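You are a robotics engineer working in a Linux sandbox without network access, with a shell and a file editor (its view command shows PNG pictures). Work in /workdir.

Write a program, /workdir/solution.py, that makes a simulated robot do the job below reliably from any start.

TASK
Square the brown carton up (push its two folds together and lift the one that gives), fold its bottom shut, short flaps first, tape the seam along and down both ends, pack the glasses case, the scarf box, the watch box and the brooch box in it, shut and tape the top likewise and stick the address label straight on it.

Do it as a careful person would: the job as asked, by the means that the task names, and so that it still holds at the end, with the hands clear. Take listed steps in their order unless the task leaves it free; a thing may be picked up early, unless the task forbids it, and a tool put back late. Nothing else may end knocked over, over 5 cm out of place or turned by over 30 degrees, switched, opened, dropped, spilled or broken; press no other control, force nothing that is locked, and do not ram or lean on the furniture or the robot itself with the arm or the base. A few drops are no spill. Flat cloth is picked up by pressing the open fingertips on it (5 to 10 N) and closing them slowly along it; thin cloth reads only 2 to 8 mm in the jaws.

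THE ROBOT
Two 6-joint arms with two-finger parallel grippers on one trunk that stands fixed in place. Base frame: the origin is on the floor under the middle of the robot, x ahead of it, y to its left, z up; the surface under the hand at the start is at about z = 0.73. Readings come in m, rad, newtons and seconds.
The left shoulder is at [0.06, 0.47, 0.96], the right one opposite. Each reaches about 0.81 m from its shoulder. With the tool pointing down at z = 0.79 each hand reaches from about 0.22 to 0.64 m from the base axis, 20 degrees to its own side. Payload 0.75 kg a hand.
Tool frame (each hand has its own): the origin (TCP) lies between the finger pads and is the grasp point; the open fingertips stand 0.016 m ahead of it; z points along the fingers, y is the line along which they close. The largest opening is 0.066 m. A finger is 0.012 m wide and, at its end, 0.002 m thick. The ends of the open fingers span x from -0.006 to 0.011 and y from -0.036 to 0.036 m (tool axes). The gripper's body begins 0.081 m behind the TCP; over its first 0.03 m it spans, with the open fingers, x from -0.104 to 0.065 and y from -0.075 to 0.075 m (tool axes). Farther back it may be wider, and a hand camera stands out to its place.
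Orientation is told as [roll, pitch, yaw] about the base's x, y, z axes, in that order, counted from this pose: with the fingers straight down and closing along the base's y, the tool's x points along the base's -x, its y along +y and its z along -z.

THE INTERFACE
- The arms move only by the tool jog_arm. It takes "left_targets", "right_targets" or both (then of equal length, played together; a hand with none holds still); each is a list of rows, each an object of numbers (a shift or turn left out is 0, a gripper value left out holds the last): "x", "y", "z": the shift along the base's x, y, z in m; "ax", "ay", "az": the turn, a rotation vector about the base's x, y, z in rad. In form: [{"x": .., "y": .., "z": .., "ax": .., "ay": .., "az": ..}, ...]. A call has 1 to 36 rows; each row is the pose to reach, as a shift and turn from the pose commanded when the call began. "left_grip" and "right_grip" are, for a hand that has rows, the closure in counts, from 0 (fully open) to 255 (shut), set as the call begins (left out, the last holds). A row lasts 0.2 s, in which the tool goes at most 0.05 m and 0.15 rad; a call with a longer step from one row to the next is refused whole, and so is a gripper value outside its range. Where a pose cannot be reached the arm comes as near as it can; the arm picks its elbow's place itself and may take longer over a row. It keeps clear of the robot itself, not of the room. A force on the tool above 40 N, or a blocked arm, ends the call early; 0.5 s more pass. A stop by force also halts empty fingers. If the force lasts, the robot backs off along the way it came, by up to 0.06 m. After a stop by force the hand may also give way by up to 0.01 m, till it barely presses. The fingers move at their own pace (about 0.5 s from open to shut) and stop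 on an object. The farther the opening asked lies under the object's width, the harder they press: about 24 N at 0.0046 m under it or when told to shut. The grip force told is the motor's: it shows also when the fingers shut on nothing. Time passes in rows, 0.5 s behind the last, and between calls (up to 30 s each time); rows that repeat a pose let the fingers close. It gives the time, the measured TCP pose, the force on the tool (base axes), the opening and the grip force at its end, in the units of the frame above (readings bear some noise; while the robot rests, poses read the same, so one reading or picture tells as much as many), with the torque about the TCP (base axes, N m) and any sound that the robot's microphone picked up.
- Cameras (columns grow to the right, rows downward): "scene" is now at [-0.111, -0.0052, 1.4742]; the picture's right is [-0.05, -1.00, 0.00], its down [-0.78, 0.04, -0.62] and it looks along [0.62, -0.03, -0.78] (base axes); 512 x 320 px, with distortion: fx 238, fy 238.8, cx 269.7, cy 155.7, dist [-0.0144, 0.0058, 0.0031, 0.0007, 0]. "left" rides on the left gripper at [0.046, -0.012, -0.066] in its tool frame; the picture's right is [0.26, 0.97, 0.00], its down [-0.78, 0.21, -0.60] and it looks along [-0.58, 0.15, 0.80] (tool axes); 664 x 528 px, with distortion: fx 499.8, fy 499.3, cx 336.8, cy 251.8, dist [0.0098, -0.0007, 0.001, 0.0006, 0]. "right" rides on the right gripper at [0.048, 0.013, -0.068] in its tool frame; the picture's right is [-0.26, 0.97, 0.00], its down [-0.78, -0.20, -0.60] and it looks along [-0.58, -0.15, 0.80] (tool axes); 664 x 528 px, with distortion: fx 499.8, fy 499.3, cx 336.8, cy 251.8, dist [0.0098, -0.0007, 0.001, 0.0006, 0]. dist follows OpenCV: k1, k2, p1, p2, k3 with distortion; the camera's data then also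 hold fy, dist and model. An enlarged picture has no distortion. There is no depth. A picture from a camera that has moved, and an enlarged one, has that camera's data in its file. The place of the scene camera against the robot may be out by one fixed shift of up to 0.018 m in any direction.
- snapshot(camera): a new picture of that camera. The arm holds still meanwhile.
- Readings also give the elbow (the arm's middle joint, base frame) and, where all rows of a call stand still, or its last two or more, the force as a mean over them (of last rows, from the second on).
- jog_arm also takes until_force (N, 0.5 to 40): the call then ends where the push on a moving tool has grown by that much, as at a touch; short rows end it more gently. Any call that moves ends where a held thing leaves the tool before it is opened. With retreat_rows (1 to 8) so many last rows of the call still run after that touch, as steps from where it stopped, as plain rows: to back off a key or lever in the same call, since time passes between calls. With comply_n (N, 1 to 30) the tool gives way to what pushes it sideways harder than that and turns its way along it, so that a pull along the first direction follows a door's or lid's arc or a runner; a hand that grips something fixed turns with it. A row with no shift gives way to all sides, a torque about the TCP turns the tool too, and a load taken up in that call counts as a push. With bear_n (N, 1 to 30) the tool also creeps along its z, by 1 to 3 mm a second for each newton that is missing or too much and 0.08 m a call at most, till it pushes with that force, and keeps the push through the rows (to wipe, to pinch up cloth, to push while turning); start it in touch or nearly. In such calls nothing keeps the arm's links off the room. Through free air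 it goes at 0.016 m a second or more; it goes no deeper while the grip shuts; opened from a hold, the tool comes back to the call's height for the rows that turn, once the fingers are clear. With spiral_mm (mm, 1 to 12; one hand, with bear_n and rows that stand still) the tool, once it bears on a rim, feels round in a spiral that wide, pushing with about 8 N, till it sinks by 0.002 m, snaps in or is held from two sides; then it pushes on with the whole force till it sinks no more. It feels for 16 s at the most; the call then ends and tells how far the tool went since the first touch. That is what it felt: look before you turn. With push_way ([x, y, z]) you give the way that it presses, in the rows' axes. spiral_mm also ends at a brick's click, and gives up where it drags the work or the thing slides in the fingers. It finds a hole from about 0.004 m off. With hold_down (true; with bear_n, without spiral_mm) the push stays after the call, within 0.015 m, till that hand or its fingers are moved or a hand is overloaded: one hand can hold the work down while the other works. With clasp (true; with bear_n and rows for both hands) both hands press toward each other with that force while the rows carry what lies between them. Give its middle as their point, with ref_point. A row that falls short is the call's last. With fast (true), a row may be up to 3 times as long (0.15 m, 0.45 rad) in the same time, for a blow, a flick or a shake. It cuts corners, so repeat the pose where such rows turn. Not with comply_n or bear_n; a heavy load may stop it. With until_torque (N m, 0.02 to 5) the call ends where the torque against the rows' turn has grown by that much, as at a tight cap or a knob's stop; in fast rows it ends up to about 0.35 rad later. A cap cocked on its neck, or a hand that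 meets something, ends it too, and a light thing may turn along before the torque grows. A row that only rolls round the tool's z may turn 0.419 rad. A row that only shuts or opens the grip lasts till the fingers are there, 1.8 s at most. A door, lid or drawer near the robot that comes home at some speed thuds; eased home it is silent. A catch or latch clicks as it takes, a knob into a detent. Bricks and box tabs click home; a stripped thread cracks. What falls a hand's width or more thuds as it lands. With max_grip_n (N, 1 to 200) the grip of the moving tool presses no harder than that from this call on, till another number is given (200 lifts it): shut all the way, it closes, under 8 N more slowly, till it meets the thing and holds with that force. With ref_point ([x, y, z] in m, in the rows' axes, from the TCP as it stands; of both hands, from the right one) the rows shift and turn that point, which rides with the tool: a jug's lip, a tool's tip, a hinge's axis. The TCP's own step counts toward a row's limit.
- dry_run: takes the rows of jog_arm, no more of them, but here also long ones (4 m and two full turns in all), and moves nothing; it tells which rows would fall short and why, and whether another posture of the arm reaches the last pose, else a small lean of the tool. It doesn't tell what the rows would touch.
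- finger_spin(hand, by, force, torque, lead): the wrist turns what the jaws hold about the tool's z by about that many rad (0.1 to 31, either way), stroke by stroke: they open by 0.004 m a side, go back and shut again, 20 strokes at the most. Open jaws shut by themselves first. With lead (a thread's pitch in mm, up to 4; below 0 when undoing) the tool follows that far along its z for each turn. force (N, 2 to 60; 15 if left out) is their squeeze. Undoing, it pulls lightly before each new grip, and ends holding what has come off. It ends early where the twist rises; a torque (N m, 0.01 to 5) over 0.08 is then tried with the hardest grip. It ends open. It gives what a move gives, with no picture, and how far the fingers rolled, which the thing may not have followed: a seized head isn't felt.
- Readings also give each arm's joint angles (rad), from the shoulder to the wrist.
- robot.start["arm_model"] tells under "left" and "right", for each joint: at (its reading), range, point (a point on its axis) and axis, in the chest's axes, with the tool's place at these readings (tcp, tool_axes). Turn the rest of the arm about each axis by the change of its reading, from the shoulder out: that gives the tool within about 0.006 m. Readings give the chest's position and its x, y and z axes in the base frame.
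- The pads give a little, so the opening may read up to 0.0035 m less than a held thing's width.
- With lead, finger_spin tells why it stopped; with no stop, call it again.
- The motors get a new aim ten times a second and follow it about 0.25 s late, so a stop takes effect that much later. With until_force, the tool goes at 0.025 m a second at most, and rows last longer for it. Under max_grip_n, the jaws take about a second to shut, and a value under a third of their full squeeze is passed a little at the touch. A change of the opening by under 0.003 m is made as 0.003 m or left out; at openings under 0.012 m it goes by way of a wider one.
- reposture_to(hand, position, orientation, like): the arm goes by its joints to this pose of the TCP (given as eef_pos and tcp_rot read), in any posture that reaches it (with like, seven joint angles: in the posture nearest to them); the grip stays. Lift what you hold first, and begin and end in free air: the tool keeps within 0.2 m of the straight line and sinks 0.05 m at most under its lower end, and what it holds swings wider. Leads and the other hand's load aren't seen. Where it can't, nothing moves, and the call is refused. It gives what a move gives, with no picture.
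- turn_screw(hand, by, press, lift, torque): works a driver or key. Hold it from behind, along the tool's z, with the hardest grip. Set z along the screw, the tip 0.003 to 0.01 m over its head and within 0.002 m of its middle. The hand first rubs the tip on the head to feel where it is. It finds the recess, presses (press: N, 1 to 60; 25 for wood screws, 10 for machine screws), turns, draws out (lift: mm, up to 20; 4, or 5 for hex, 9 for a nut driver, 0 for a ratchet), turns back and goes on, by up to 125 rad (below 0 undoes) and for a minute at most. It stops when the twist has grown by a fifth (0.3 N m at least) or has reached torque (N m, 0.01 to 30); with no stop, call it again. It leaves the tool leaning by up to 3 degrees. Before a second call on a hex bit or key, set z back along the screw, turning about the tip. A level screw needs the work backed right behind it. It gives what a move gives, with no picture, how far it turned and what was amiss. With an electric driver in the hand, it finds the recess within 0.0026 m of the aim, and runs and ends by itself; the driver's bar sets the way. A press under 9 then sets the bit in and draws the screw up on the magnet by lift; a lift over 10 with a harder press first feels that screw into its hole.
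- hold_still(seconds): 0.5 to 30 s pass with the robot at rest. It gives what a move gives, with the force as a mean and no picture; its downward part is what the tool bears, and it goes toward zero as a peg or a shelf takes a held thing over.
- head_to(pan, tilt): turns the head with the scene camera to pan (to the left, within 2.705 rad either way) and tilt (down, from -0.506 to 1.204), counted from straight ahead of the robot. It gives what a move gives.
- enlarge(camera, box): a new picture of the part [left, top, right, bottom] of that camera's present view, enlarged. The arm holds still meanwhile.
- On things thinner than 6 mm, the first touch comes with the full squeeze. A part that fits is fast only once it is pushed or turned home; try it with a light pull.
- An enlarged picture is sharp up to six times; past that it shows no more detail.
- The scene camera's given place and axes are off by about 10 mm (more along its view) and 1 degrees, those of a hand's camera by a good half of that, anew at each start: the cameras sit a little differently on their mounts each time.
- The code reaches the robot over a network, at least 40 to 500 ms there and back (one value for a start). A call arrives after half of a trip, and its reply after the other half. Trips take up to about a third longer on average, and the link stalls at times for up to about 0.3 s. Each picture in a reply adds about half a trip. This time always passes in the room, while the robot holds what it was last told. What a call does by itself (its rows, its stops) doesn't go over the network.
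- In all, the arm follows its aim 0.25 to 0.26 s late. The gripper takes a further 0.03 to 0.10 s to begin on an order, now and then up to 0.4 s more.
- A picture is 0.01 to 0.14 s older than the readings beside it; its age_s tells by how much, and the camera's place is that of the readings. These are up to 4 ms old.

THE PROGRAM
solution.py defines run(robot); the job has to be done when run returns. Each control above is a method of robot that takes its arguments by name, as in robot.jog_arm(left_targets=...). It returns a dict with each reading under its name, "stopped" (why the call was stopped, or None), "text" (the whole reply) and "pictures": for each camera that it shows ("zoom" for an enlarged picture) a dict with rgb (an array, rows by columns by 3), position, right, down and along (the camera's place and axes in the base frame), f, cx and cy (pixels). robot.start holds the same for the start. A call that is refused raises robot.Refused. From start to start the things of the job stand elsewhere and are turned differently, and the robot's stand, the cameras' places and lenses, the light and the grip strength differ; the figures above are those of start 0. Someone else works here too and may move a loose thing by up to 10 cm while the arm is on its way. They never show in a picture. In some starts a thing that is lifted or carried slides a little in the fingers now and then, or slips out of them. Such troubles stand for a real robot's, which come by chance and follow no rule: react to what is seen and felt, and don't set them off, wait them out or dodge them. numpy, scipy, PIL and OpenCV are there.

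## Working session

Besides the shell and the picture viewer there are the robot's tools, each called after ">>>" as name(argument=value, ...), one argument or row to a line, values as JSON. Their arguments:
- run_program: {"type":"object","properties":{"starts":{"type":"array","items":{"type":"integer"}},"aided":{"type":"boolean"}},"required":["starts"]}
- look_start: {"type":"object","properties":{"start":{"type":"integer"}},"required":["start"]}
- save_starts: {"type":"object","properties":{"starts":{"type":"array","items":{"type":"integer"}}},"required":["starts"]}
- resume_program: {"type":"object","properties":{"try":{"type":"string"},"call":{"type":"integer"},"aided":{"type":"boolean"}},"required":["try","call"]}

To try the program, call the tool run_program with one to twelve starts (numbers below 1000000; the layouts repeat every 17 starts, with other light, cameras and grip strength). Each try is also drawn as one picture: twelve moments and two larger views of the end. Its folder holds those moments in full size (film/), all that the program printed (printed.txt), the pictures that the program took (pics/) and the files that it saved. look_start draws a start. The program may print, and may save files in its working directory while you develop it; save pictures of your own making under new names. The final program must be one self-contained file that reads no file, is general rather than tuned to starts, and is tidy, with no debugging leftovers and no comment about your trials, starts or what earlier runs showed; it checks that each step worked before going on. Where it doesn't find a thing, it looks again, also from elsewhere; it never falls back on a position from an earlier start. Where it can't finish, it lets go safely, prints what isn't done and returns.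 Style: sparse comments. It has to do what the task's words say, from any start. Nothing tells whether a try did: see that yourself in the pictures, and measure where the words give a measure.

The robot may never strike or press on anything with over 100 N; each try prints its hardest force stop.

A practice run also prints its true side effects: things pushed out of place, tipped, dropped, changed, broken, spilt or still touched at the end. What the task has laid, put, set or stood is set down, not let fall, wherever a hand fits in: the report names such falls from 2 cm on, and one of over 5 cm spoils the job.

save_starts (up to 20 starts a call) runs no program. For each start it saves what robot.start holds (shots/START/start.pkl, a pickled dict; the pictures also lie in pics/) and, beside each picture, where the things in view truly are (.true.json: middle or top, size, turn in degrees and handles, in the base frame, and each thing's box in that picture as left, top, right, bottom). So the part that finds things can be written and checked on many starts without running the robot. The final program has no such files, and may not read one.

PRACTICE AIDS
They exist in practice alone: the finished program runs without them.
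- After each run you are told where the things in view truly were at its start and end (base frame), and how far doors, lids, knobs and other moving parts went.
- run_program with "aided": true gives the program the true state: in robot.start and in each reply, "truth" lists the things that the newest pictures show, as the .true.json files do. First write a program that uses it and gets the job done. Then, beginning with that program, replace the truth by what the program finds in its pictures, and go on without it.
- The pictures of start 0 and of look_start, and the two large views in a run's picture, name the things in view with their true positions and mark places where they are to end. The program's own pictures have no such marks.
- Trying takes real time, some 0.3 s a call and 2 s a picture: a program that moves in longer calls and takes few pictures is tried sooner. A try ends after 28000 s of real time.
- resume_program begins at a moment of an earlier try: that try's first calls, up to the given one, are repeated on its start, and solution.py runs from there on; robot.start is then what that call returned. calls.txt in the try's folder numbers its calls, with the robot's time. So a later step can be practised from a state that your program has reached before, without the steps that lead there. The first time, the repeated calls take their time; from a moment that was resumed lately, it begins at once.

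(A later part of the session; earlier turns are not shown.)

```bash
cd /workdir && cat src/45_things.py
```

```text
# The things of the job

LONG, SHORT, WALL, FLAP, BOARD = 0.24, 0.17, 0.101, 0.085, 0.0035
SIZES = {"glasses case": (0.145, 0.05, 0.036), "scarf box": (0.125, 0.052, 0.03),
         "watch box": (0.066, 0.054, 0.04), "brooch box": (0.05, 0.05, 0.028), "address label": (0.114, 0.076, 0.075)}
ITEMS = list(SIZES)[:4]
CARTON = "carton", "flaps"
FLAT, SQUARE = rad(2), rad(90)
CORNERS = vec([(a, b, c) for a in (-1, 1) for b in (-1, 1) for c in (-1, 1)])
RING = vec([heading(a) for a in np.arange(24) * np.pi / 12])


def rounded(half, radius):
    return np.vstack([CORNERS * (half - radius * cut) for cut in (*(1 - np.eye(3)), *(0.3 + 0.7 * np.eye(3)))])


class Sleeve:
    """The carton lying on its front wall: that wall's middle, the bearing of its left fold and how far it is opened."""

    name = "carton"

    def __init__(self, middle, yaw, angle):
        self.middle, self.yaw, self.angle = vec(middle[0], middle[1], TABLE), yaw, angle
        self.left, self.axis = heading(yaw), heading(yaw - np.pi / 2)
        self.rise = SHORT * (Z * np.sin(angle) - self.left * np.cos(angle))
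        self.centre = self.middle + self.rise / 2 + Z * BOARD

    def parts(self):
        low = [self.middle + self.left * s * (LONG / 2 + BOARD * np.sin(self.angle)) for s in (-1, 1)]
        return [prism(low + [p + self.rise + Z * 2 * BOARD for p in low], *[self.axis * s * (WALL / 2 + FLAP) for s in (-1, 1)])]

    def blocks(self):
        half = (LONG + abs(self.rise @ self.left)) / 2 + BOARD
        return dict.fromkeys(CARTON, block(self.centre, self.yaw, half, WALL / 2 + FLAP, TABLE + self.rise[2] + 2 * BOARD))

    def skin(self):
        """Points on its end walls and along its upper ridge."""
        return vec([self.middle + self.left * a * LONG / 2 + self.rise * t + self.axis * s * (WALL / 2 + FLAP) + Z * BOARD
                    for s in np.linspace(-1, 1, 10) for a, t in [(a, t) for a in (-1, 1) for t in (0, 0.2, 0.4, 0.7, 1)] + [(0, 0), (0, 1)]])


class Box:
    """The carton standing with an end up: middle, bearing of its long side and height of its rim.

    Its flaps, ahead, left, behind and right, are bent inward by so many degrees."""

    name = "carton"

    def __init__(self, middle, yaw, rim, flaps=(0, 0, 0, 0)):
        self.middle, self.yaw, self.rim, self.flaps = vec(middle[0], middle[1], 0), yaw, rim, vec(flaps)
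        self.along, self.across = heading(yaw), heading(yaw + np.pi / 2)

    def at(self, along, across, up=0.0):
        return self.middle + self.along * along + self.across * across + Z * (self.rim + up)

    def near_yaw(self, yaw):
        halves = int(round((yaw - self.yaw) / np.pi))
        return Box(self.middle, self.yaw + halves * np.pi, self.rim, np.roll(self.flaps, 2 * halves))

    def bent(self, short, long):
        return Box(self.middle, self.yaw, self.rim, (short, long, short, long))

    def parts(self):
        parts = [slab(self.middle, self.yaw, LONG + 2 * BOARD, SHORT + 2 * BOARD, TABLE, self.rim)]
        for k, a in enumerate(rad(self.flaps)):
            out, side = heading(self.yaw + k * np.pi / 2), heading(self.yaw + (k + 1) * np.pi / 2)
            depth, width = ((LONG, SHORT), (SHORT, LONG))[k % 2]
            hinge = self.at(0, 0, 0.004 * (k % 2 - 1)) + out * depth / 2
            edge = prism([hinge + side * s * (width / 2 - 0.002) for s in (-1, 1)], 0, BOARD * (out * np.cos(a) + Z * np.sin(a)))
            parts.append(prism(edge, 0, FLAP * (Z * np.cos(a) - out * np.sin(a))))
        return parts

    def blocks(self):
        a = rad(self.flaps)
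        tops, out = FLAP * np.cos(np.clip(a, -1, np.pi / 2)) + 0.005, FLAP * np.sin(np.clip(-a, 0, 1)) + 0.005
        return {"carton": block(self.middle, self.yaw, LONG / 2 + out[::2].max(), SHORT / 2 + 0.005, self.rim + tops.max()),
                "flaps": block(self.middle, self.yaw, LONG / 2 + 0.005, SHORT / 2 + out[1::2].max(), self.rim + tops[1::2].max())}


class Item:
    """A thing that lies on the table with its long side along yaw; for the label, on its feeder."""

    def __init__(self, name, middle, yaw):
        self.name, self.middle, self.yaw = name, vec(middle[0], middle[1], TABLE), yaw
        self.length, self.width, self.height = SIZES[name]

    def parts(self, grow=0.0):
        half = vec(self.length, self.width, self.height * (self.name in ITEMS)) / 2 + grow
        points = rounded(half, 0.012) if self.name == "glasses case" else CORNERS * half
        return [self.middle + Z * (self.height - half[2] + grow) + points @ rz(self.yaw).T]

    def block(self):
        return block(self.middle, self.yaw, self.length / 2, self.width / 2, TABLE + self.height)

    def blocks(self):
        if self.name in ITEMS:
            return {self.name: self.block()}
        return {self.name: self.block(), "feeder": block(self.middle + heading(self.yaw) * 0.026, self.yaw, 0.06, 0.06, TABLE + self.height)}


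# The tape gun's axes: u from handle to roller, v toward the roll, w along the roller; its origin is in the roller.

ROLLER = 0.0125
GUN_ROLL = prism(vec(-0.106, 0.061, 0) + 0.052 * RING, Z * 0.0245, -Z * 0.0245)
GUN_ROLLER = prism(ROLLER * RING[::2], Z * 0.024, -Z * 0.024)
GUN_HUB = vec(-0.106, 0.061, 0.024) + 0.0365 * RING
GUN_HANDLE = vec(-0.231, 0.037, 0) + rounded(vec(0.064, 0.011, 0.016), 0.004)


class Gun:
    """The tape gun lying on its side."""

    name = "tape gun"

    def __init__(self, origin, yaw):
        self.origin, self.yaw = vec(origin[0], origin[1], TABLE + 0.029), yaw
        self.middle = self.origin + rz(yaw) @ vec(-0.17, 0.045, 0)

    def parts(self, *which):
        return [self.origin + p @ rz(self.yaw).T for p in which or (GUN_ROLL, GUN_HANDLE)]

    def blocks(self):
        return {name: block(self.origin + rz(self.yaw) @ vec(u, v, 0), self.yaw + a, du, dv, TABLE + top) for name, u, v, a, du, dv, top in
                (("roll", -0.106, 0.061, 0, 0.053, 0.036, 0.058), ("roll's sides", -0.106, 0.061, 0, 0.036, 0.053, 0.058),
                 ("nose", -0.03, 0.022, -0.5, 0.05, 0.022, 0.058), ("handle", -0.231, 0.037, 0, 0.064, 0.012, 0.046))}


def carton_evidence(rig, view):
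    return evidence(rig, view, ["carton"], ["table", "white"])


def spot_sleeve(rig, view, angles):
    """Fits the lying carton, flat or beginning at these angles, and takes the best fit."""
    def build(x):
        return Sleeve(x, x[2], max(x[3], FLAT) if angle > FLAT else FLAT)

    found, best, score = carton_evidence(rig, view), None, 0.84
    for angle in angles:
        for p in patches(view, found, TABLE + SHORT / 2 * np.sin(angle), 0.015)[:1]:
            sleeve = build(fit([(view, found, lambda x: build(x).parts())],
                               (p[0], p[1] + SHORT / 2 * np.cos(angle), np.pi / 2, angle), (0.02, 0.02, 0.25, 0.25), 26))
            match, seen = edge_match(view, found, sleeve.parts())
            if match > score and seen > 0.3:
                best, score = sleeve, match + 0.01
        if score > 0.975:
            break
    return best


def spot_box(rig, views, guess, free):
    """Fits the carton's place and the free flaps, first near the guess and then farther off."""
    def build(x):
        flaps = guess.flaps.copy()
        flaps[free] = x[3:]
        return Box(x, x[2], guess.rim, flaps)

    def shape(x):
        return build(x).parts()

    layers = [(view, carton_evidence(rig, view), shape) for view in views]
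    x = np.r_[guess.middle[:2], guess.yaw, guess.flaps[free]]
    for reach in (0.008, 0.03, 0.008):
        x = fit(layers, x, np.r_[reach, reach, reach * 6, np.full(len(free), 8)], 18 + 2 * len(free), stay=8)
        if min(edge_match(*layers[0][:2], shape(x)) - vec(0.83, 0.3)) > 0:
            return build(x)
    return None


def item_evidence(rig, view, name):
    if name in ITEMS:
        return evidence(rig, view, [name], ["table", "carton", "white"])
    white = (evidence(rig, view, ["white"]) > 0) & (tint(view.rgb)[..., 2] > rig.table_tint[view.name][2] - 0.25)
    return cv2.morphologyEx(white.astype(np.float32), cv2.MORPH_CLOSE, np.ones((7, 7), np.uint8)) * 2 - 1


def fit_item(layers, guess, reach=0.005):
    def shape(x):
        return Item(guess.name, x, x[2]).parts(x[3])

    x = fit([(view, found, shape) for view, found in layers], (*guess.middle[:2], guess.yaw, 0), (reach, reach, 0.12, 0.001))
    return Item(guess.name, x, wrap(x[2], np.pi)), likeness(*layers[0], shape(x)), abs(x[3])


def spot_item(rig, view, name):
    found, (length, width, height) = item_evidence(rig, view, name), SIZES[name]
    best, score = None, 0.8
    for p in patches(view, found, TABLE + height * (0.7 if name in ITEMS else 1), length * width * 0.3)[:6]:
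        guess = max((Item(name, p, a) for a in np.arange(-8, 8) * np.pi / 16), key=lambda i: (found * outline(view, i.parts())).sum())
        item, (alike, seen), misfit = fit_item([(view, found)], guess)
        middle = outline(view, [slab(item.middle, item.yaw, 0.02, 0.02, TABLE + height, TABLE + height)]) > 0
        solid = name != "glasses case" or (middle.any() and found[middle].mean() > 0.7)
        if solid and seen > 0.6 and misfit < 0.003 and alike - 20 * misfit > score:
            best, score = item, alike - 20 * misfit
    return best


def gun_layers(rig, view, place):
    return [(view, evidence(rig, view, ["red", "tape"]), lambda x: place(x, GUN_ROLL, GUN_HANDLE)),
            (view, evidence(rig, view, ["red"]), lambda x: place(x, GUN_HUB, GUN_HANDLE))]


def spot_gun(rig, view, guess=None):
    def build(x):
        return Gun(x[:2] + (rz(x[2]) @ vec(0.17, -0.045, 0))[:2], x[2])

    layers = gun_layers(rig, view, lambda x, *which: build(x).parts(*which))
    if guess:
        starts = [(*guess.middle[:2], guess.yaw)]
    else:
        reds = patches(view, layers[1][1], TABLE + 0.045, 0.001)[:4]
        starts = [(*(a + b)[:2] / 2, bearing(a - b) - 0.19) for a in reds for b in reds if 0.08 < norm(a - b) < 0.17]
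    for start in starts:
        x = fit(layers, start, (0.006, 0.006, 0.06))
        if min(min(likeness(v, found, shape(x)) - vec(0.8, 0.3)) for v, found, shape in layers) > 0:
            return build(x)
    return None


def spot_clutter(rig, view, known):
    """Blocks round whatever else is on the table: low things, and the upright leaflets at the back."""
    rest = 1 - cv2.dilate(outline(view, known), np.ones((7, 7), np.uint8))
    bare = evidence(rig, view, ["table", "carton"]) > 0.2
    grid = plane(vec(rig.edge + 0.02, -0.56, TABLE + 0.008), X * 0.004, Y * 0.004, int((0.95 - rig.edge) / 0.004), 280)
    taken = (view.sample(grid, (rest * ~bare).astype(np.uint8)) > 0) & view.sees(grid)
    taken = cv2.morphologyEx(taken.astype(np.uint8), cv2.MORPH_OPEN, np.ones((3, 3), np.uint8))
    blocks = {}
    for k, contour in enumerate(cv2.findContours(taken, cv2.RETR_EXTERNAL, cv2.CHAIN_APPROX_SIMPLE)[0]):
        (col, row), (width, depth), angle = cv2.minAreaRect(contour)
        tall = contour[:, 0, 1].max() == len(taken) - 1
        if width * depth > 60:
            blocks[f"clutter {k}"] = block(grid[0, 0] + 0.004 * vec(row, col, 0), -rad(angle), depth * 0.002, width * 0.002,
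                                           TABLE + (0.26 if tall else 0.028))
    return blocks


def keep(rig, thing):
    rig.blocks.update(thing.blocks())
    rig.things[thing.name] = thing
    return thing


def find_sleeve(rig, point, angles, free=()):
    return keep(rig, rig.search("carton", lambda view: spot_sleeve(rig, view, angles), point, 2.6, free))


def find_box(rig, guess, flaps=(), free=()):
    return keep(rig, rig.search("carton", lambda view: spot_box(rig, [view], guess, list(flaps)), guess.at(0, 0, -0.03), 2.4, free))


def find_item(rig, name, point=vec(0.43, 0.13, TABLE), free=()):
    rough = rig.search(name, lambda view: spot_item(rig, view, name), point, 3, free)
    return keep(rig, spot_item(rig, rig.zoom(rough.middle + Z * rough.height, 6), name) or rough)


def find_gun(rig, point=vec(0.45, -0.55, TABLE), free=()):
    return keep(rig, rig.search("tape gun", lambda view: spot_gun(rig, view), point, 3.2, free))


def review_items(rig):
    """Brings the places of the items that still lie on the table up to date, as far as they are in view."""
    view = rig.zoom(vec(0.45, 0.1, TABLE), 2.8)
    for name in set(ITEMS) & set(rig.things):
        keep(rig, spot_item(rig, view, name) or rig.things[name])


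def apart(a, b):
    """How far a thing's outline has moved."""
    return norm(a.middle - b.middle) + 0.08 * abs(wrap(a.yaw - b.yaw, np.pi))


def approach(thing, hover, find, within=0.006):
    """Brings the hands over a thing and looks again, until it is still where they are."""
    for _ in range(4):
        hover(thing)
        before, thing = thing, find(thing)
        if apart(before, thing) < within:
            return thing
    raise Failed("the thing does not stay where it is seen")


def take_stock(rig):
    """Calibrates the arms and cameras, and finds everything on the table."""
    views, spots = [], None
    for shift in (0, 0.12):
        views += survey(rig, shift)
        spots = calibrate(rig, views)
        if spots is not None:
            break
    else:
        raise Failed("the cameras do not agree on what they see")
    rig.table_tint = {name: table_tint([v for v in views if v.name == name]) for name in rig.askew}
    view = rig.zoom(vec(0.45, -0.02, TABLE), 1.7)
    rig.edge = table_edge(rig, view)
    sleeve = find_sleeve(rig, vec(0.43, -0.22, TABLE), (FLAT, SQUARE), HANDS)
    things = [rig.search(name, lambda v: spot_item(rig, v, name), vec(0.45, 0.13, TABLE), 2.8, HANDS) for name in SIZES]
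    logo = block(sleeve.middle - sleeve.left * SHORT, sleeve.yaw, 0.075, 0.03, TABLE + 0.0135)
    level(rig, views + [view], spots, [logo] + [t.block() for t in things])
    things = [keep(rig, t) for t in things] + [find_sleeve(rig, sleeve.centre, (FLAT, SQUARE), HANDS), find_gun(rig, free=HANDS)]
    feeder = rig.blocks["feeder"]
    known = [p for t in things for p in t.parts()] + [slab(feeder, feeder[2], 0.125, 0.125, TABLE, feeder[5])]
    rig.blocks.update(spot_clutter(rig, view, known))
    del rig.blocks["unseen"], rig.blocks["back"]
```

```bash
cd /workdir && cat src/50_carton.py
```

```text
# Handling the carton

HOLD = -0.05


def roomiest(hand, ways, enough=0.3):
    """Of several ways for a hand, the one that keeps its joints farthest from their ends."""
    def worth(way):
        q = vec([inverse(hand, *pose) for pose in way])
        jump = abs(np.diff(q, axis=0)).max() if len(q) > 1 else 0
        return min(min(slack(hand, pose) for pose in way), enough) - (jump > 2) - 0.02 * abs(q[:, 5]).max() * (enough > 0.2)
    return max(ways, key=worth)


def pusher(sleeve, angle, push=0.0, press=0.0, clear=0.0, above=0.0):
    """The right hand with its fingers' sides on the fold that rises.

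    As the walls stand up it leans over them and bears down with one finger's edge, so that the carton does not slide."""
    left, a = sleeve.left, rad(angle)
    corner = sleeve.middle - left * (LONG / 2 + clear) + SHORT * (Z * np.sin(a) - left * np.cos(a)) + Z * (2 * BOARD + above)
    roll, slope = rad(np.interp(angle, (45, 85), (0, 45))), rad(np.interp(angle, (20, 45, 95, 135), (6, 25, 72, 64)))
    taper = np.arctan(0.2 * np.cos(roll) + 0.46 * np.sin(roll))
    normal = left * np.cos(slope) - Z * np.sin(slope)
    R = turn(normal * rad(np.interp(angle, (70, 135), (0, -30)))) @ facing(slanted(-left, np.degrees(slope - taper)), left) @ rz(-roll)
    back = np.interp(angle, (0, 60, 90), (0.01, 0.015, 0.028))
    point = vec(0.0075 + 0.2 * back, (0.016 + 0.46 * back) * min(roll * 4, 1), 0.016 - back)
    return pressing("right", (corner - R @ point, R), unit(sleeve.middle + left * LONG / 2 - corner) * push + normal * press, corner)


def stopper(sleeve, push=0.0, press=0.0, clear=0.0, above=0.0, tilt=21):
    """The left hand with its tips on the table and their corners against the fold that stays down, as high as its crease."""
    point = sleeve.middle + sleeve.left * (LONG / 2 + clear) + Z * (BOARD + above)
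    R = facing(slanted(-sleeve.left, tilt), -sleeve.left)
    return pressing("left", (point - R @ vec(0.009, 0, 0.0155), R), -sleeve.left * push - Z * press, point)


def room_to_square(rig, sleeve):
    """The least gap between the other things and the hands or the carton, if it is squared here."""
    others = rig.others("table", *CARTON)
    upright = clasping(sleeve.middle + Z * 0.11 - sleeve.axis * 0.02, sleeve.left, LONG / 2 + 0.03, -sleeve.axis, np.eye(3), 0 * Z)
    reach = [slack("left", stopper(sleeve, clear=0.01, above=0.07)), *[slack(h, upright[h]) for h in HANDS],
             *[slack("right", pusher(sleeve, *at)) for at in ((2,), (135,), (82, 0, 0, 0, 0.07))]]
    return min((min(reach) - 0.06) * 0.1, clearance("left", stopper(sleeve, clear=0.008), others, hand_points(0.012)),
               clearance("right", pusher(sleeve, 2, clear=0.008), others, hand_points(0.03)),
               *[gap_to_blocks(Sleeve(sleeve.middle, sleeve.yaw, rad(a)).skin(), 0, others) for a in (2, 20, 45, 90, 135)],
               (sleeve.middle[0] - rig.edge - 0.085) * 0.2)


def better_place(rig, sleeve):
    """Where the flat carton can be dragged straight, with more room to square it; None if it has enough."""
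    room, others = room_to_square(rig, sleeve), rig.others("table", "platform", *CARTON)
    if room > 0.001:
        return None
    least = min(gap_to_blocks(sleeve.skin(), 0, others), 0.002) - 0.002
    best, score = None, room + 0.002
    for move in itertools.product(np.arange(-0.14, 0.15, 0.01), np.arange(-0.1, 0.11, 0.01), [0]):
        cost = 0.04 * norm(move)
        if 0.012 - cost > score and gap_to_blocks(np.vstack([sleeve.skin() + vec(move) * t for t in (0.25, 0.5, 0.75, 1)]), 0, others) > least:
            place = Sleeve(sleeve.middle + move, sleeve.yaw, FLAT)
            worth = min(room_to_square(rig, place), 0.012) - cost
            if worth > score:
                best, score = place, worth
    return best


def drag(rig, sleeve, target):
    """Moves the flat carton with the right hand's fingertips pressed on its middle."""
    def hand(middle, up=0.0, press=0.0):
        point = middle - sleeve.left * 0.09 + Z * (0.008 + up)
        return pressing("right", tip_at(point, facing(-Z, -sleeve.axis)), -Z * press, point)

    def miss():
        return (hand(target.middle)[0] - rig.pose("right")[0]) * (1, 1, 0)

    rig.go("right", hand(sleeve.middle, 0.05 + sleeve.rise[2]), grip=FULL)
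    if apart(find_sleeve(rig, sleeve.centre, [sleeve.angle], HANDS), sleeve) > 0.01:
        return
    rig.go("right", hand(sleeve.middle, 0.012 + sleeve.rise[2]))
    rig.line("right", hand(sleeve.middle), hand(sleeve.middle, 0, 6), hand(target.middle, 0, 6), speed=0.007, rest=1)
    beyond = 0 * Z
    for _ in range(3):
        if norm(miss()) > 0.003 and norm(beyond) < 0.04:
            beyond = beyond + miss() * min(1, 0.02 / norm(miss()))
            rig.line("right", hand(target.middle + beyond, 0, 6), speed=0.007, rest=1)
    reached = target.middle - miss()
    rig.line("right", hand(reached, 0, 6), hand(reached), hand(reached, 0.06), speed=0.012)


def raise_walls(rig, sleeve, tilt):
    """Pushes the two folds together and lifts the right one until the walls stand. Tells whether they did."""
    def hands(s, above):
        return {"left": stopper(s, 0, 0, 0.006, above, tilt), "right": pusher(s, np.degrees(s.angle), 0, 0, 0.006, above)}

    def squeeze(*steps, **options):
        rig.lead([{"left": stopper(s, 0.8 * push, 3, tilt=tilt), "right": pusher(s, max(a, angle), push if angle < 10 else min(push, 6))}
                  for a, push in steps], **options)
        return norm(rig.tip("left") - rig.tip("right"))

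    rig.travel(hands(sleeve, 0.07), grips={"left": 0.012, "right": 0.03})
    s = find_sleeve(rig, sleeve.centre, [sleeve.angle], HANDS)
    if apart(s, sleeve) > 0.008:
        return False
    angle, most = np.degrees(s.angle), min(15, 6.5 / (s.middle[0] - 0.29 * s.left[0] - 0.06))
    rig.travel(hands(s, 0.02))
    rig.lead([hands(s, 0.006)], speed=0.015)
    rig.settle(*HANDS, within=0.001)
    rig.lead([{"left": stopper(s, 0, 1, 0.004, tilt=tilt), "right": pusher(s, angle, clear=0.004)}], speed=0.005, rest=1)
    squeeze((2, 3), (5, 5), speed=0.006, rest=1)
    span = squeeze((5, most), speed=0.003, rest=7)
    rig.note("squeezed")
    shrunk = span - squeeze((10, most), (18, 10), (28, 7), speed=0.006, rest=1)
    rig.note(f"raised {shrunk * 1000:.0f}")
    if shrunk < 0.005 and angle < 10:
        squeeze((5, 6), (2, 2), speed=0.01)
        rig.lead([hands(s, 0.003), hands(s, 0.06)], speed=0.01)
        return False
    rig.lead([{"left": stopper(s, back, max(0, 3 - 200 * up), clear, up, lean), "right": pusher(s, max(a, angle), push, press)}
              for a, push, press, back, clear, up, lean in
              ((45, 5, 0, 3, 0, 0, tilt), (60, 2, 2, 2, 0, 0, tilt), (73, 0, 4, 1.5, 0, 0.012, 27), (84, 0, 4, 1, 0, 0.035, 35),
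               (95, 0, 4, 0.5, 0.008, 0.05, 40))], speed=0.01, rest=2)
    rig.note("stood")
    rig.line("left", stopper(s, 0, 0, 0.04, 0.07, 40), stopper(s, 0, 0, 0.1, 0.15, 34), stopper(s, 0, 0, 0.2, 0.2))
    return True


def overbend(rig, sleeve, seconds):
    """Bends the walls past square for a while, so that they spring back to square."""
    rig.note("alone")
    rig.line("right", *[pusher(sleeve, a, 0, 4) for a in (100, 110, 120, 128)], pusher(sleeve, 135, 0, 6), speed=0.012, rest=2)
    rig.note("overbent")
    rig.robot.hold_still(seconds=seconds)
    rig.line("right", *[pusher(sleeve, a, above=0.016 * min(1, (135 - a) / 25)) for a in (125, 110, 95, 85)],
             pusher(sleeve, 82, clear=0.04, above=0.07), speed=0.02)


def square_up(rig):
    seconds, drags = 10, 0
    for tilt in (21, 21, 21, 25, 18, 21, 25, 18, 21, 25, 18, 21):
        sleeve = rig.things["carton"]
        if sleeve.angle > rad(85 if seconds < 30 else 80):
            return
        target = sleeve.angle < rad(35) and drags < 5 and better_place(rig, Sleeve(sleeve.middle, sleeve.yaw, FLAT))
        angles = FLAT, rad(15), rad(45), SQUARE
        try:
            if target:
                drags += 1
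                drag(rig, sleeve, target)
            elif raise_walls(rig, sleeve, tilt):
                overbend(rig, rig.things["carton"], seconds)
                seconds, angles = min(2 * seconds, 30), angles[::-1]
        except Failed as trouble:
            print("Squaring again:", trouble)
            rig.withdraw(*HANDS)
        find_sleeve(rig, rig.things["carton"].centre, angles, HANDS)
    raise Failed("the carton does not open")


def clasping(centre, n, half, side, roll, offset, push=0.0):
    """Both hands' tips on two opposite walls: the shut left hand is the pivot, the open right one does the turning."""
    R = facing(n, roll @ side)
    axes = {"left": facing(slanted(heading(rad(-75)) - 1.5 * n, 81), -Z - 0.35 * X), "right": turn(R[:, 1] * -rad(10) * R[2, 0]) @ R}
    out = {}
    for hand, R in axes.items():
        point, inward = centre + SIDE[hand] * n * half + roll @ offset, -SIDE[hand] * n
        corner = R @ vec(0.0045, 0, 0) + inward * 0.005 * abs(inward @ R[:, 0])
        out[hand] = pressing(hand, tip_at(point - corner, R), inward * push, point)
    return out


def clasp(rig, thing, find, grasp, half, target, target_axis, angle, lift):
    """Takes the carton between the hands, turns it about the line between them and sets it down.

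    Grasp gives the carton's centre, the way to the left hand, the right hand's x and how far the tips are off the centre."""
    def hands(centre, n, gap, roll, push=0.0):
        swung = rz(bearing(n) - bearing(axis))
        return clasping(centre, n, half + gap, swung @ side, turn(n * roll), swung @ offset, push)

    def hover(thing):
        nonlocal middle, axis, side, offset
        middle, axis, side, offset = grasp(thing)
        rig.travel(hands(middle + Z * 0.04, axis, 0.03, 0), grips={"left": 0, "right": 0.06})

    push = 6
    middle, axis, side, offset = grasp(thing)
    middle, axis, side, offset = grasp(approach(thing, hover, find))
    rig.lead([hands(middle, axis, 0.012, 0)], speed=0.02)
    rig.settle(*HANDS)
    rig.lead([hands(middle, axis, 0, 0, push)], speed=0.008, rest=1)
    rig.note("clasped")
    top = vec(target[0], target[1], lift)
    steps = [hands(middle + Z * 0.03, axis, 0, 0, push)]
    for t in np.linspace(0, 1, 1 + int(abs(angle) / rad(10)))[1:]:
        s = min(1, 0.3 + 0.7 * abs(angle) * t / rad(30))
        steps.append(hands(middle + (top - middle) * s, unit(axis + (target_axis - axis) * min(1, 2 * t)), 0, angle * t, push))
    rig.lead(steps, speed=0.02, swing=0.1, rest=1)
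    rig.note("turned")
    rig.lead([hands(target, target_axis, 0, angle, push)], speed=0.012, rest=1)
    rig.note("down")
    rig.lead([hands(target, target_axis, 0.012, angle)], speed=0.01)
    rig.lead([hands(target + Z * 0.04, target_axis, 0.05, angle)])


def lying_grasp(sleeve):
    return sleeve.centre, sleeve.left, -sleeve.axis, Z * 0.018 - sleeve.axis * 0.022


def stand_on_top(rig, sleeve, place):
    """Stands the squared carton on its top flaps, with its long side from left to right."""
    clasp(rig, sleeve, lambda s: find_sleeve(rig, s.centre, [SQUARE], HANDS), lying_grasp, LONG / 2 + BOARD,
          vec(place[0], place[1], TABLE + FLAP + WALL / 2), Y, np.pi / 2, 0.91)
    return find_box(rig, Box(place, np.pi / 2, TABLE + FLAP + WALL + 0.001), free=HANDS)


def turn_over(rig, box, place):
    clasp(rig, box, lambda b: find_box(rig, b, free=HANDS), lambda b: (b.at(0, 0, -WALL / 2), b.across, Z, -Z * 0.022), SHORT / 2 + BOARD,
          place.at(0, 0, 0.003 - WALL / 2), place.across, -np.pi, 0.925)
    return find_box(rig, place, free=HANDS)


def flap_way(hand, hinge, inward, arc, fingers, opening=FULL, side=1):
    """Poses that lead the leading fingertip round a hinge: (angle from upright, radius, force).

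    The finger is on the flap's outside for side 1 and on its inside for side -1."""
    ways = []
    for sign in (1, -1):
        R = facing(fingers, sign * np.cross(Z, inward))
        finger = R @ vec(0.003, (opening / 2 + 0.001) * np.sign(R[:, 1] @ inward), 0.016)
        way = []
        for angle, radius, force in arc:
            out, onward = Z * np.cos(rad(angle)) + inward * np.sin(rad(angle)), inward * np.cos(rad(angle)) - Z * np.sin(rad(angle))
            point = hinge + out * radius - onward * BOARD * (side > 0)
            way.append(pressing(hand, (point - finger, R), onward * force * side, point))
        ways.append(way)
    return roomiest(hand, ways)


def splay_long_flaps(rig, box):
    """Bends both long flaps outward, so that the hand fits between them. Their edges need not slide on the fingers."""
    def ways(box):
        out = {}
        for hand, tilt in (("left", 35), ("right", 25)):
            tips = [FLAP * heading(-rad(a)) - 0.018 * heading(-rad(max(a, tilt + 5))) for a in (-12, 0, 15, 30, 45, 60, 72, 82)]
            arc = [(np.degrees(bearing(t)), norm(t), 1.5 * (i > 1)) for i, t in enumerate(tips)]
            out[hand] = flap_way(hand, box.at(0, SIDE[hand] * SHORT / 2), -SIDE[hand] * box.across, arc,
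                                 slanted(-SIDE[hand] * box.across, tilt) + box.along * 0.3 * (hand == "left"), 0.045, -1)
        return out

    def hover(box):
        rig.travel({h: (w[0][0] - w[0][1][:, 2] * 0.05, w[0][1]) for h, w in ways(box).items()}, grips=dict.fromkeys(HANDS, 0.045))

    for _ in range(3):
        box = approach(box, hover, lambda b: find_box(rig, b, (1, 3), HANDS))
        rig.settle(*HANDS)
        rig.follow(ways(box), speed=0.012, rest=2)
        rig.note("splayed")
        rig.robot.hold_still(seconds=8)
        rig.follow({h: [w[-2], w[-3], (w[-3][0] + Z * 0.07, w[-3][1])] for h, w in ways(box).items()}, speed=0.015)
        keep(rig, box.bent(0, -45))
        rig.park(*HANDS)
        box = find_box(rig, box.bent(0, -35), (1, 3), HANDS)
        if box.flaps[1::2].max() < -25:
            return box
    raise Failed("the long flaps do not stay apart")


def fold_short_flaps(rig, box, packed):
    """Both short flaps at once, so that the carton stays put, and well past flat, so that they stay down."""
    depth, aside, opening = (124, 0.03, 0) if packed else (138, 0, FULL)
    arc = [(-18, 0.11, 0) if packed else (-35, 0.075, 0), (-15, 0.055, 0)]
    arc += [(a, 0.045, 2) for a in range(0, depth - 4, 15)] + [(depth, 0.045, 5)]

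    def ways(box):
        box = box.near_yaw(rad(130))
        fingers = {h: slanted(-SIDE[h] * box.along, 40) for h in HANDS}
        if packed:
            fingers = {"left": slanted(box.across - 0.5 * box.along, 38), "right": slanted(box.along, 8)}
        return {h: flap_way(h, box.at(SIDE[h] * LONG / 2, aside, -0.004), -SIDE[h] * box.along, arc, fingers[h], opening) for h in HANDS}

    def hover(box):
        rig.travel({h: w[0] for h, w in ways(box).items()}, grips=dict.fromkeys(HANDS, opening))

    for _ in range(2):
        box = approach(box, hover, lambda b: find_box(rig, b, free=HANDS))
        rig.follow({h: w[1:2] for h, w in ways(box).items()})
        rig.settle(*HANDS)
        rig.follow({h: w[2:] for h, w in ways(box).items()}, speed=0.01, rest=2)
        rig.note("bent")
        rig.robot.hold_still(seconds=10)
        rig.follow({h: [(w[-1][0] + Z * 0.05, w[-1][1]), (w[0][0] + Z * 0.03, w[0][1])] for h, w in ways(box).items()}, speed=0.02)
        box = find_box(rig, Box(box.middle, box.yaw, box.rim, (75, box.flaps[1], 75, box.flaps[3])), (0, 2), HANDS)
        rig.note(f"shorts {box.flaps.round()}")
        if box.flaps[::2].min() > 40:
            return Box(box.middle, box.yaw, box.rim, np.where((1, 0, 1, 0), 78 if packed else 88, box.flaps))
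    raise Failed("the short flaps do not stay down")


def slide(rig, box, target, flap):
    """Pinches an upright flap, given by the way from the middle to it, and slides the carton to the target."""
    def way(box):
        stages = [Box(box.middle + (target.middle - box.middle) * t, box.yaw + wrap(target.yaw - box.yaw) * t, box.rim)
                  for t in np.linspace(0, 1, 10)]
        return roomiest("right", [[(b.at(flap[0] * (LONG + BOARD) / 2, flap[1] * (SHORT + BOARD) / 2, FLAP - 0.022),
                                    facing(-Z, sign * (b.across if flap[0] else b.along))) for b in stages] for sign in (1, -1)])

    def hover(box):
        p, R = way(box)[0]
        rig.go("right", (p + Z * 0.06, R), grip=0.05)

    for _ in range(3):
        box = approach(box, hover, lambda b: find_box(rig, b, free=["right"]))
        rig.line("right", way(box)[0], speed=0.02)
        rig.settle("right")
        rig.grip("right", 0, max_grip_n=200)
        rig.line("right", *[(p + Z * 0.003, R) for p, R in way(box)], speed=0.012, swing=0.08)
        rig.settle("right")
        rig.note("swung")
        rig.grip("right", 0.04)
        rig.shift("right", Z * 0.06)
        box = find_box(rig, Box(target.middle, target.yaw, box.rim, box.flaps), free=["right"])
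        if apart(box, target) < 0.016:
            return box
    raise Failed("the carton does not follow the hand")


def on_seam(box, along, across=0.0, up=0.0, force=0 * Z):
    """The open left hand with its fingertips astride the seam."""
    way = unit(box.along - box.across)
    point = box.at(along, across, BOARD + 0.004 + up)
    return pressing("left", tip_at(point, facing(slanted(way, 42), -way)), force, point)


def fold_long_flaps(rig, box, packed, along=0.025):
    """Folds both long flaps flat and leaves the left hand holding them down.

    In the packed carton the short flaps stay half up, so the right hand first holds these down for the left flap."""
    def on_flap(angle, radius):
        return radius * np.sin(rad(angle)) - BOARD * np.cos(rad(angle)), radius * np.cos(rad(angle)) + BOARD * np.sin(rad(angle))

    def right(inward, up, push=1.5, press=0.0):
        point = box.at(along, inward - SHORT / 2 - 0.008, up + 0.003)
        return pressing("right", tip_at(point, facing(slanted(box.across, 35), box.across)), box.across * push - Z * press, point)

    def left(inward, up, push=1.5, press=0.0):
        return on_seam(box, along + 0.01, SHORT / 2 + 0.031 - inward, up - BOARD, -box.across * push - Z * press)

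    def wedge(back, up, push=0.0):
        point = box.at(0, SHORT / 2 - 0.004 - back, up)
        return pressing("right", tip_at(point, facing(slanted(box.across, 56), -box.across)), box.across * push, point)

    def right_way():
        return [right(*s) for s in arc] + [right(*on_flap(a, 0.062), *more) for a, *more in ((60, 1, 2), (75, 0.5, 4), (90, 0, 9))]

    def hover(seen):
        nonlocal box
        box = seen
        rig.travel({"left": left(*outside), "right": wedge(0.05, 0.11) if packed else right(*outside)}, grips=dict.fromkeys(HANDS, FULL))

    outside = (-0.085 if packed else -0.035, 0.055, 0)
    arc = [on_flap(a, 0.07) for a in (-45, -30, -15, 0, 15, 30, 44)[0 if packed else 2:]]
    box = approach(box.near_yaw(0), hover, lambda b: find_box(rig, b, free=HANDS))
    if packed:
        rig.line("right", wedge(0.012, 0.04), speed=0.02)
        rig.settle(*HANDS)
        rig.line("right", wedge(0.008, 0), wedge(0.002, -0.018), speed=0.01, rest=1)
        rig.note("wedged")
        rig.follow({"left": [left(*s, 2) for s in arc], "right": [wedge(0.002, -0.018, 2 * (i > 0)) for i in range(len(arc))]}, speed=0.012)
        rig.follow({"left": [left(*arc[-1], 3, 1.5)], "right": [wedge(0.002, -0.018, 3)]}, rest=12)
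        rig.grip("right", 0.02)
        rig.note("left half")
        rig.follow({"left": [left(*on_flap(a, 0.07), 1, 2) for a in (52, 60, 68)],
                    "right": [wedge(0.015, -0.01), wedge(0.04, 0.005), wedge(0.075, 0.028)]}, speed=0.012)
        rig.follow({"left": [left(*on_flap(a, 0.07), 0, f) for a, f in ((76, 3), (85, 5), (90, 8))],
                    "right": [wedge(0.11, 0.06), wedge(0.14, 0.09), wedge(0.17, 0.12)]}, speed=0.012)
        rig.note("left flat")
        if rig.tip("left")[2] > box.rim + 0.02:
            raise Failed("the first long flap does not go down")
        box = find_box(rig, Box(box.middle, box.yaw, box.rim, (90, 90, 90, box.flaps[3])), [3])
        rig.go("right", right(*outside), grip=FULL)
        rig.line("left", left(0.065, BOARD, 0, 8), speed=0.01)
        rig.line("right", *right_way(), speed=0.012, rest=3)
    else:
        rig.settle(*HANDS)
        rig.follow({"left": [left(*s) for s in arc] + [left(*on_flap(a, 0.067), *more) for a, *more in ((60, 1, 2), (75, 0.5, 4), (90, 0, 8))],
                    "right": right_way()}, speed=0.01, rest=3)
    rig.note("folded")
    box = find_box(rig, box.bent(90, 90))
    rig.line("left", left(0.07, BOARD + 0.004, 0, 3), on_seam(box, HOLD + 0.015, 0.02, 0.005, -box.across - Z * 2),
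             on_seam(box, HOLD, 0, 0.004, -box.across - Z * 2), speed=0.01, rest=1)
    rig.settle("left", within=0.006)
    rig.line("left", on_seam(box, HOLD, force=-Z * 9), speed=0.01, rest=1)
    rig.line("right", right(0.06, 0.04, 0), right(-0.03, 0.08, 0))
    rig.note("held")
    return find_box(rig, box)
```

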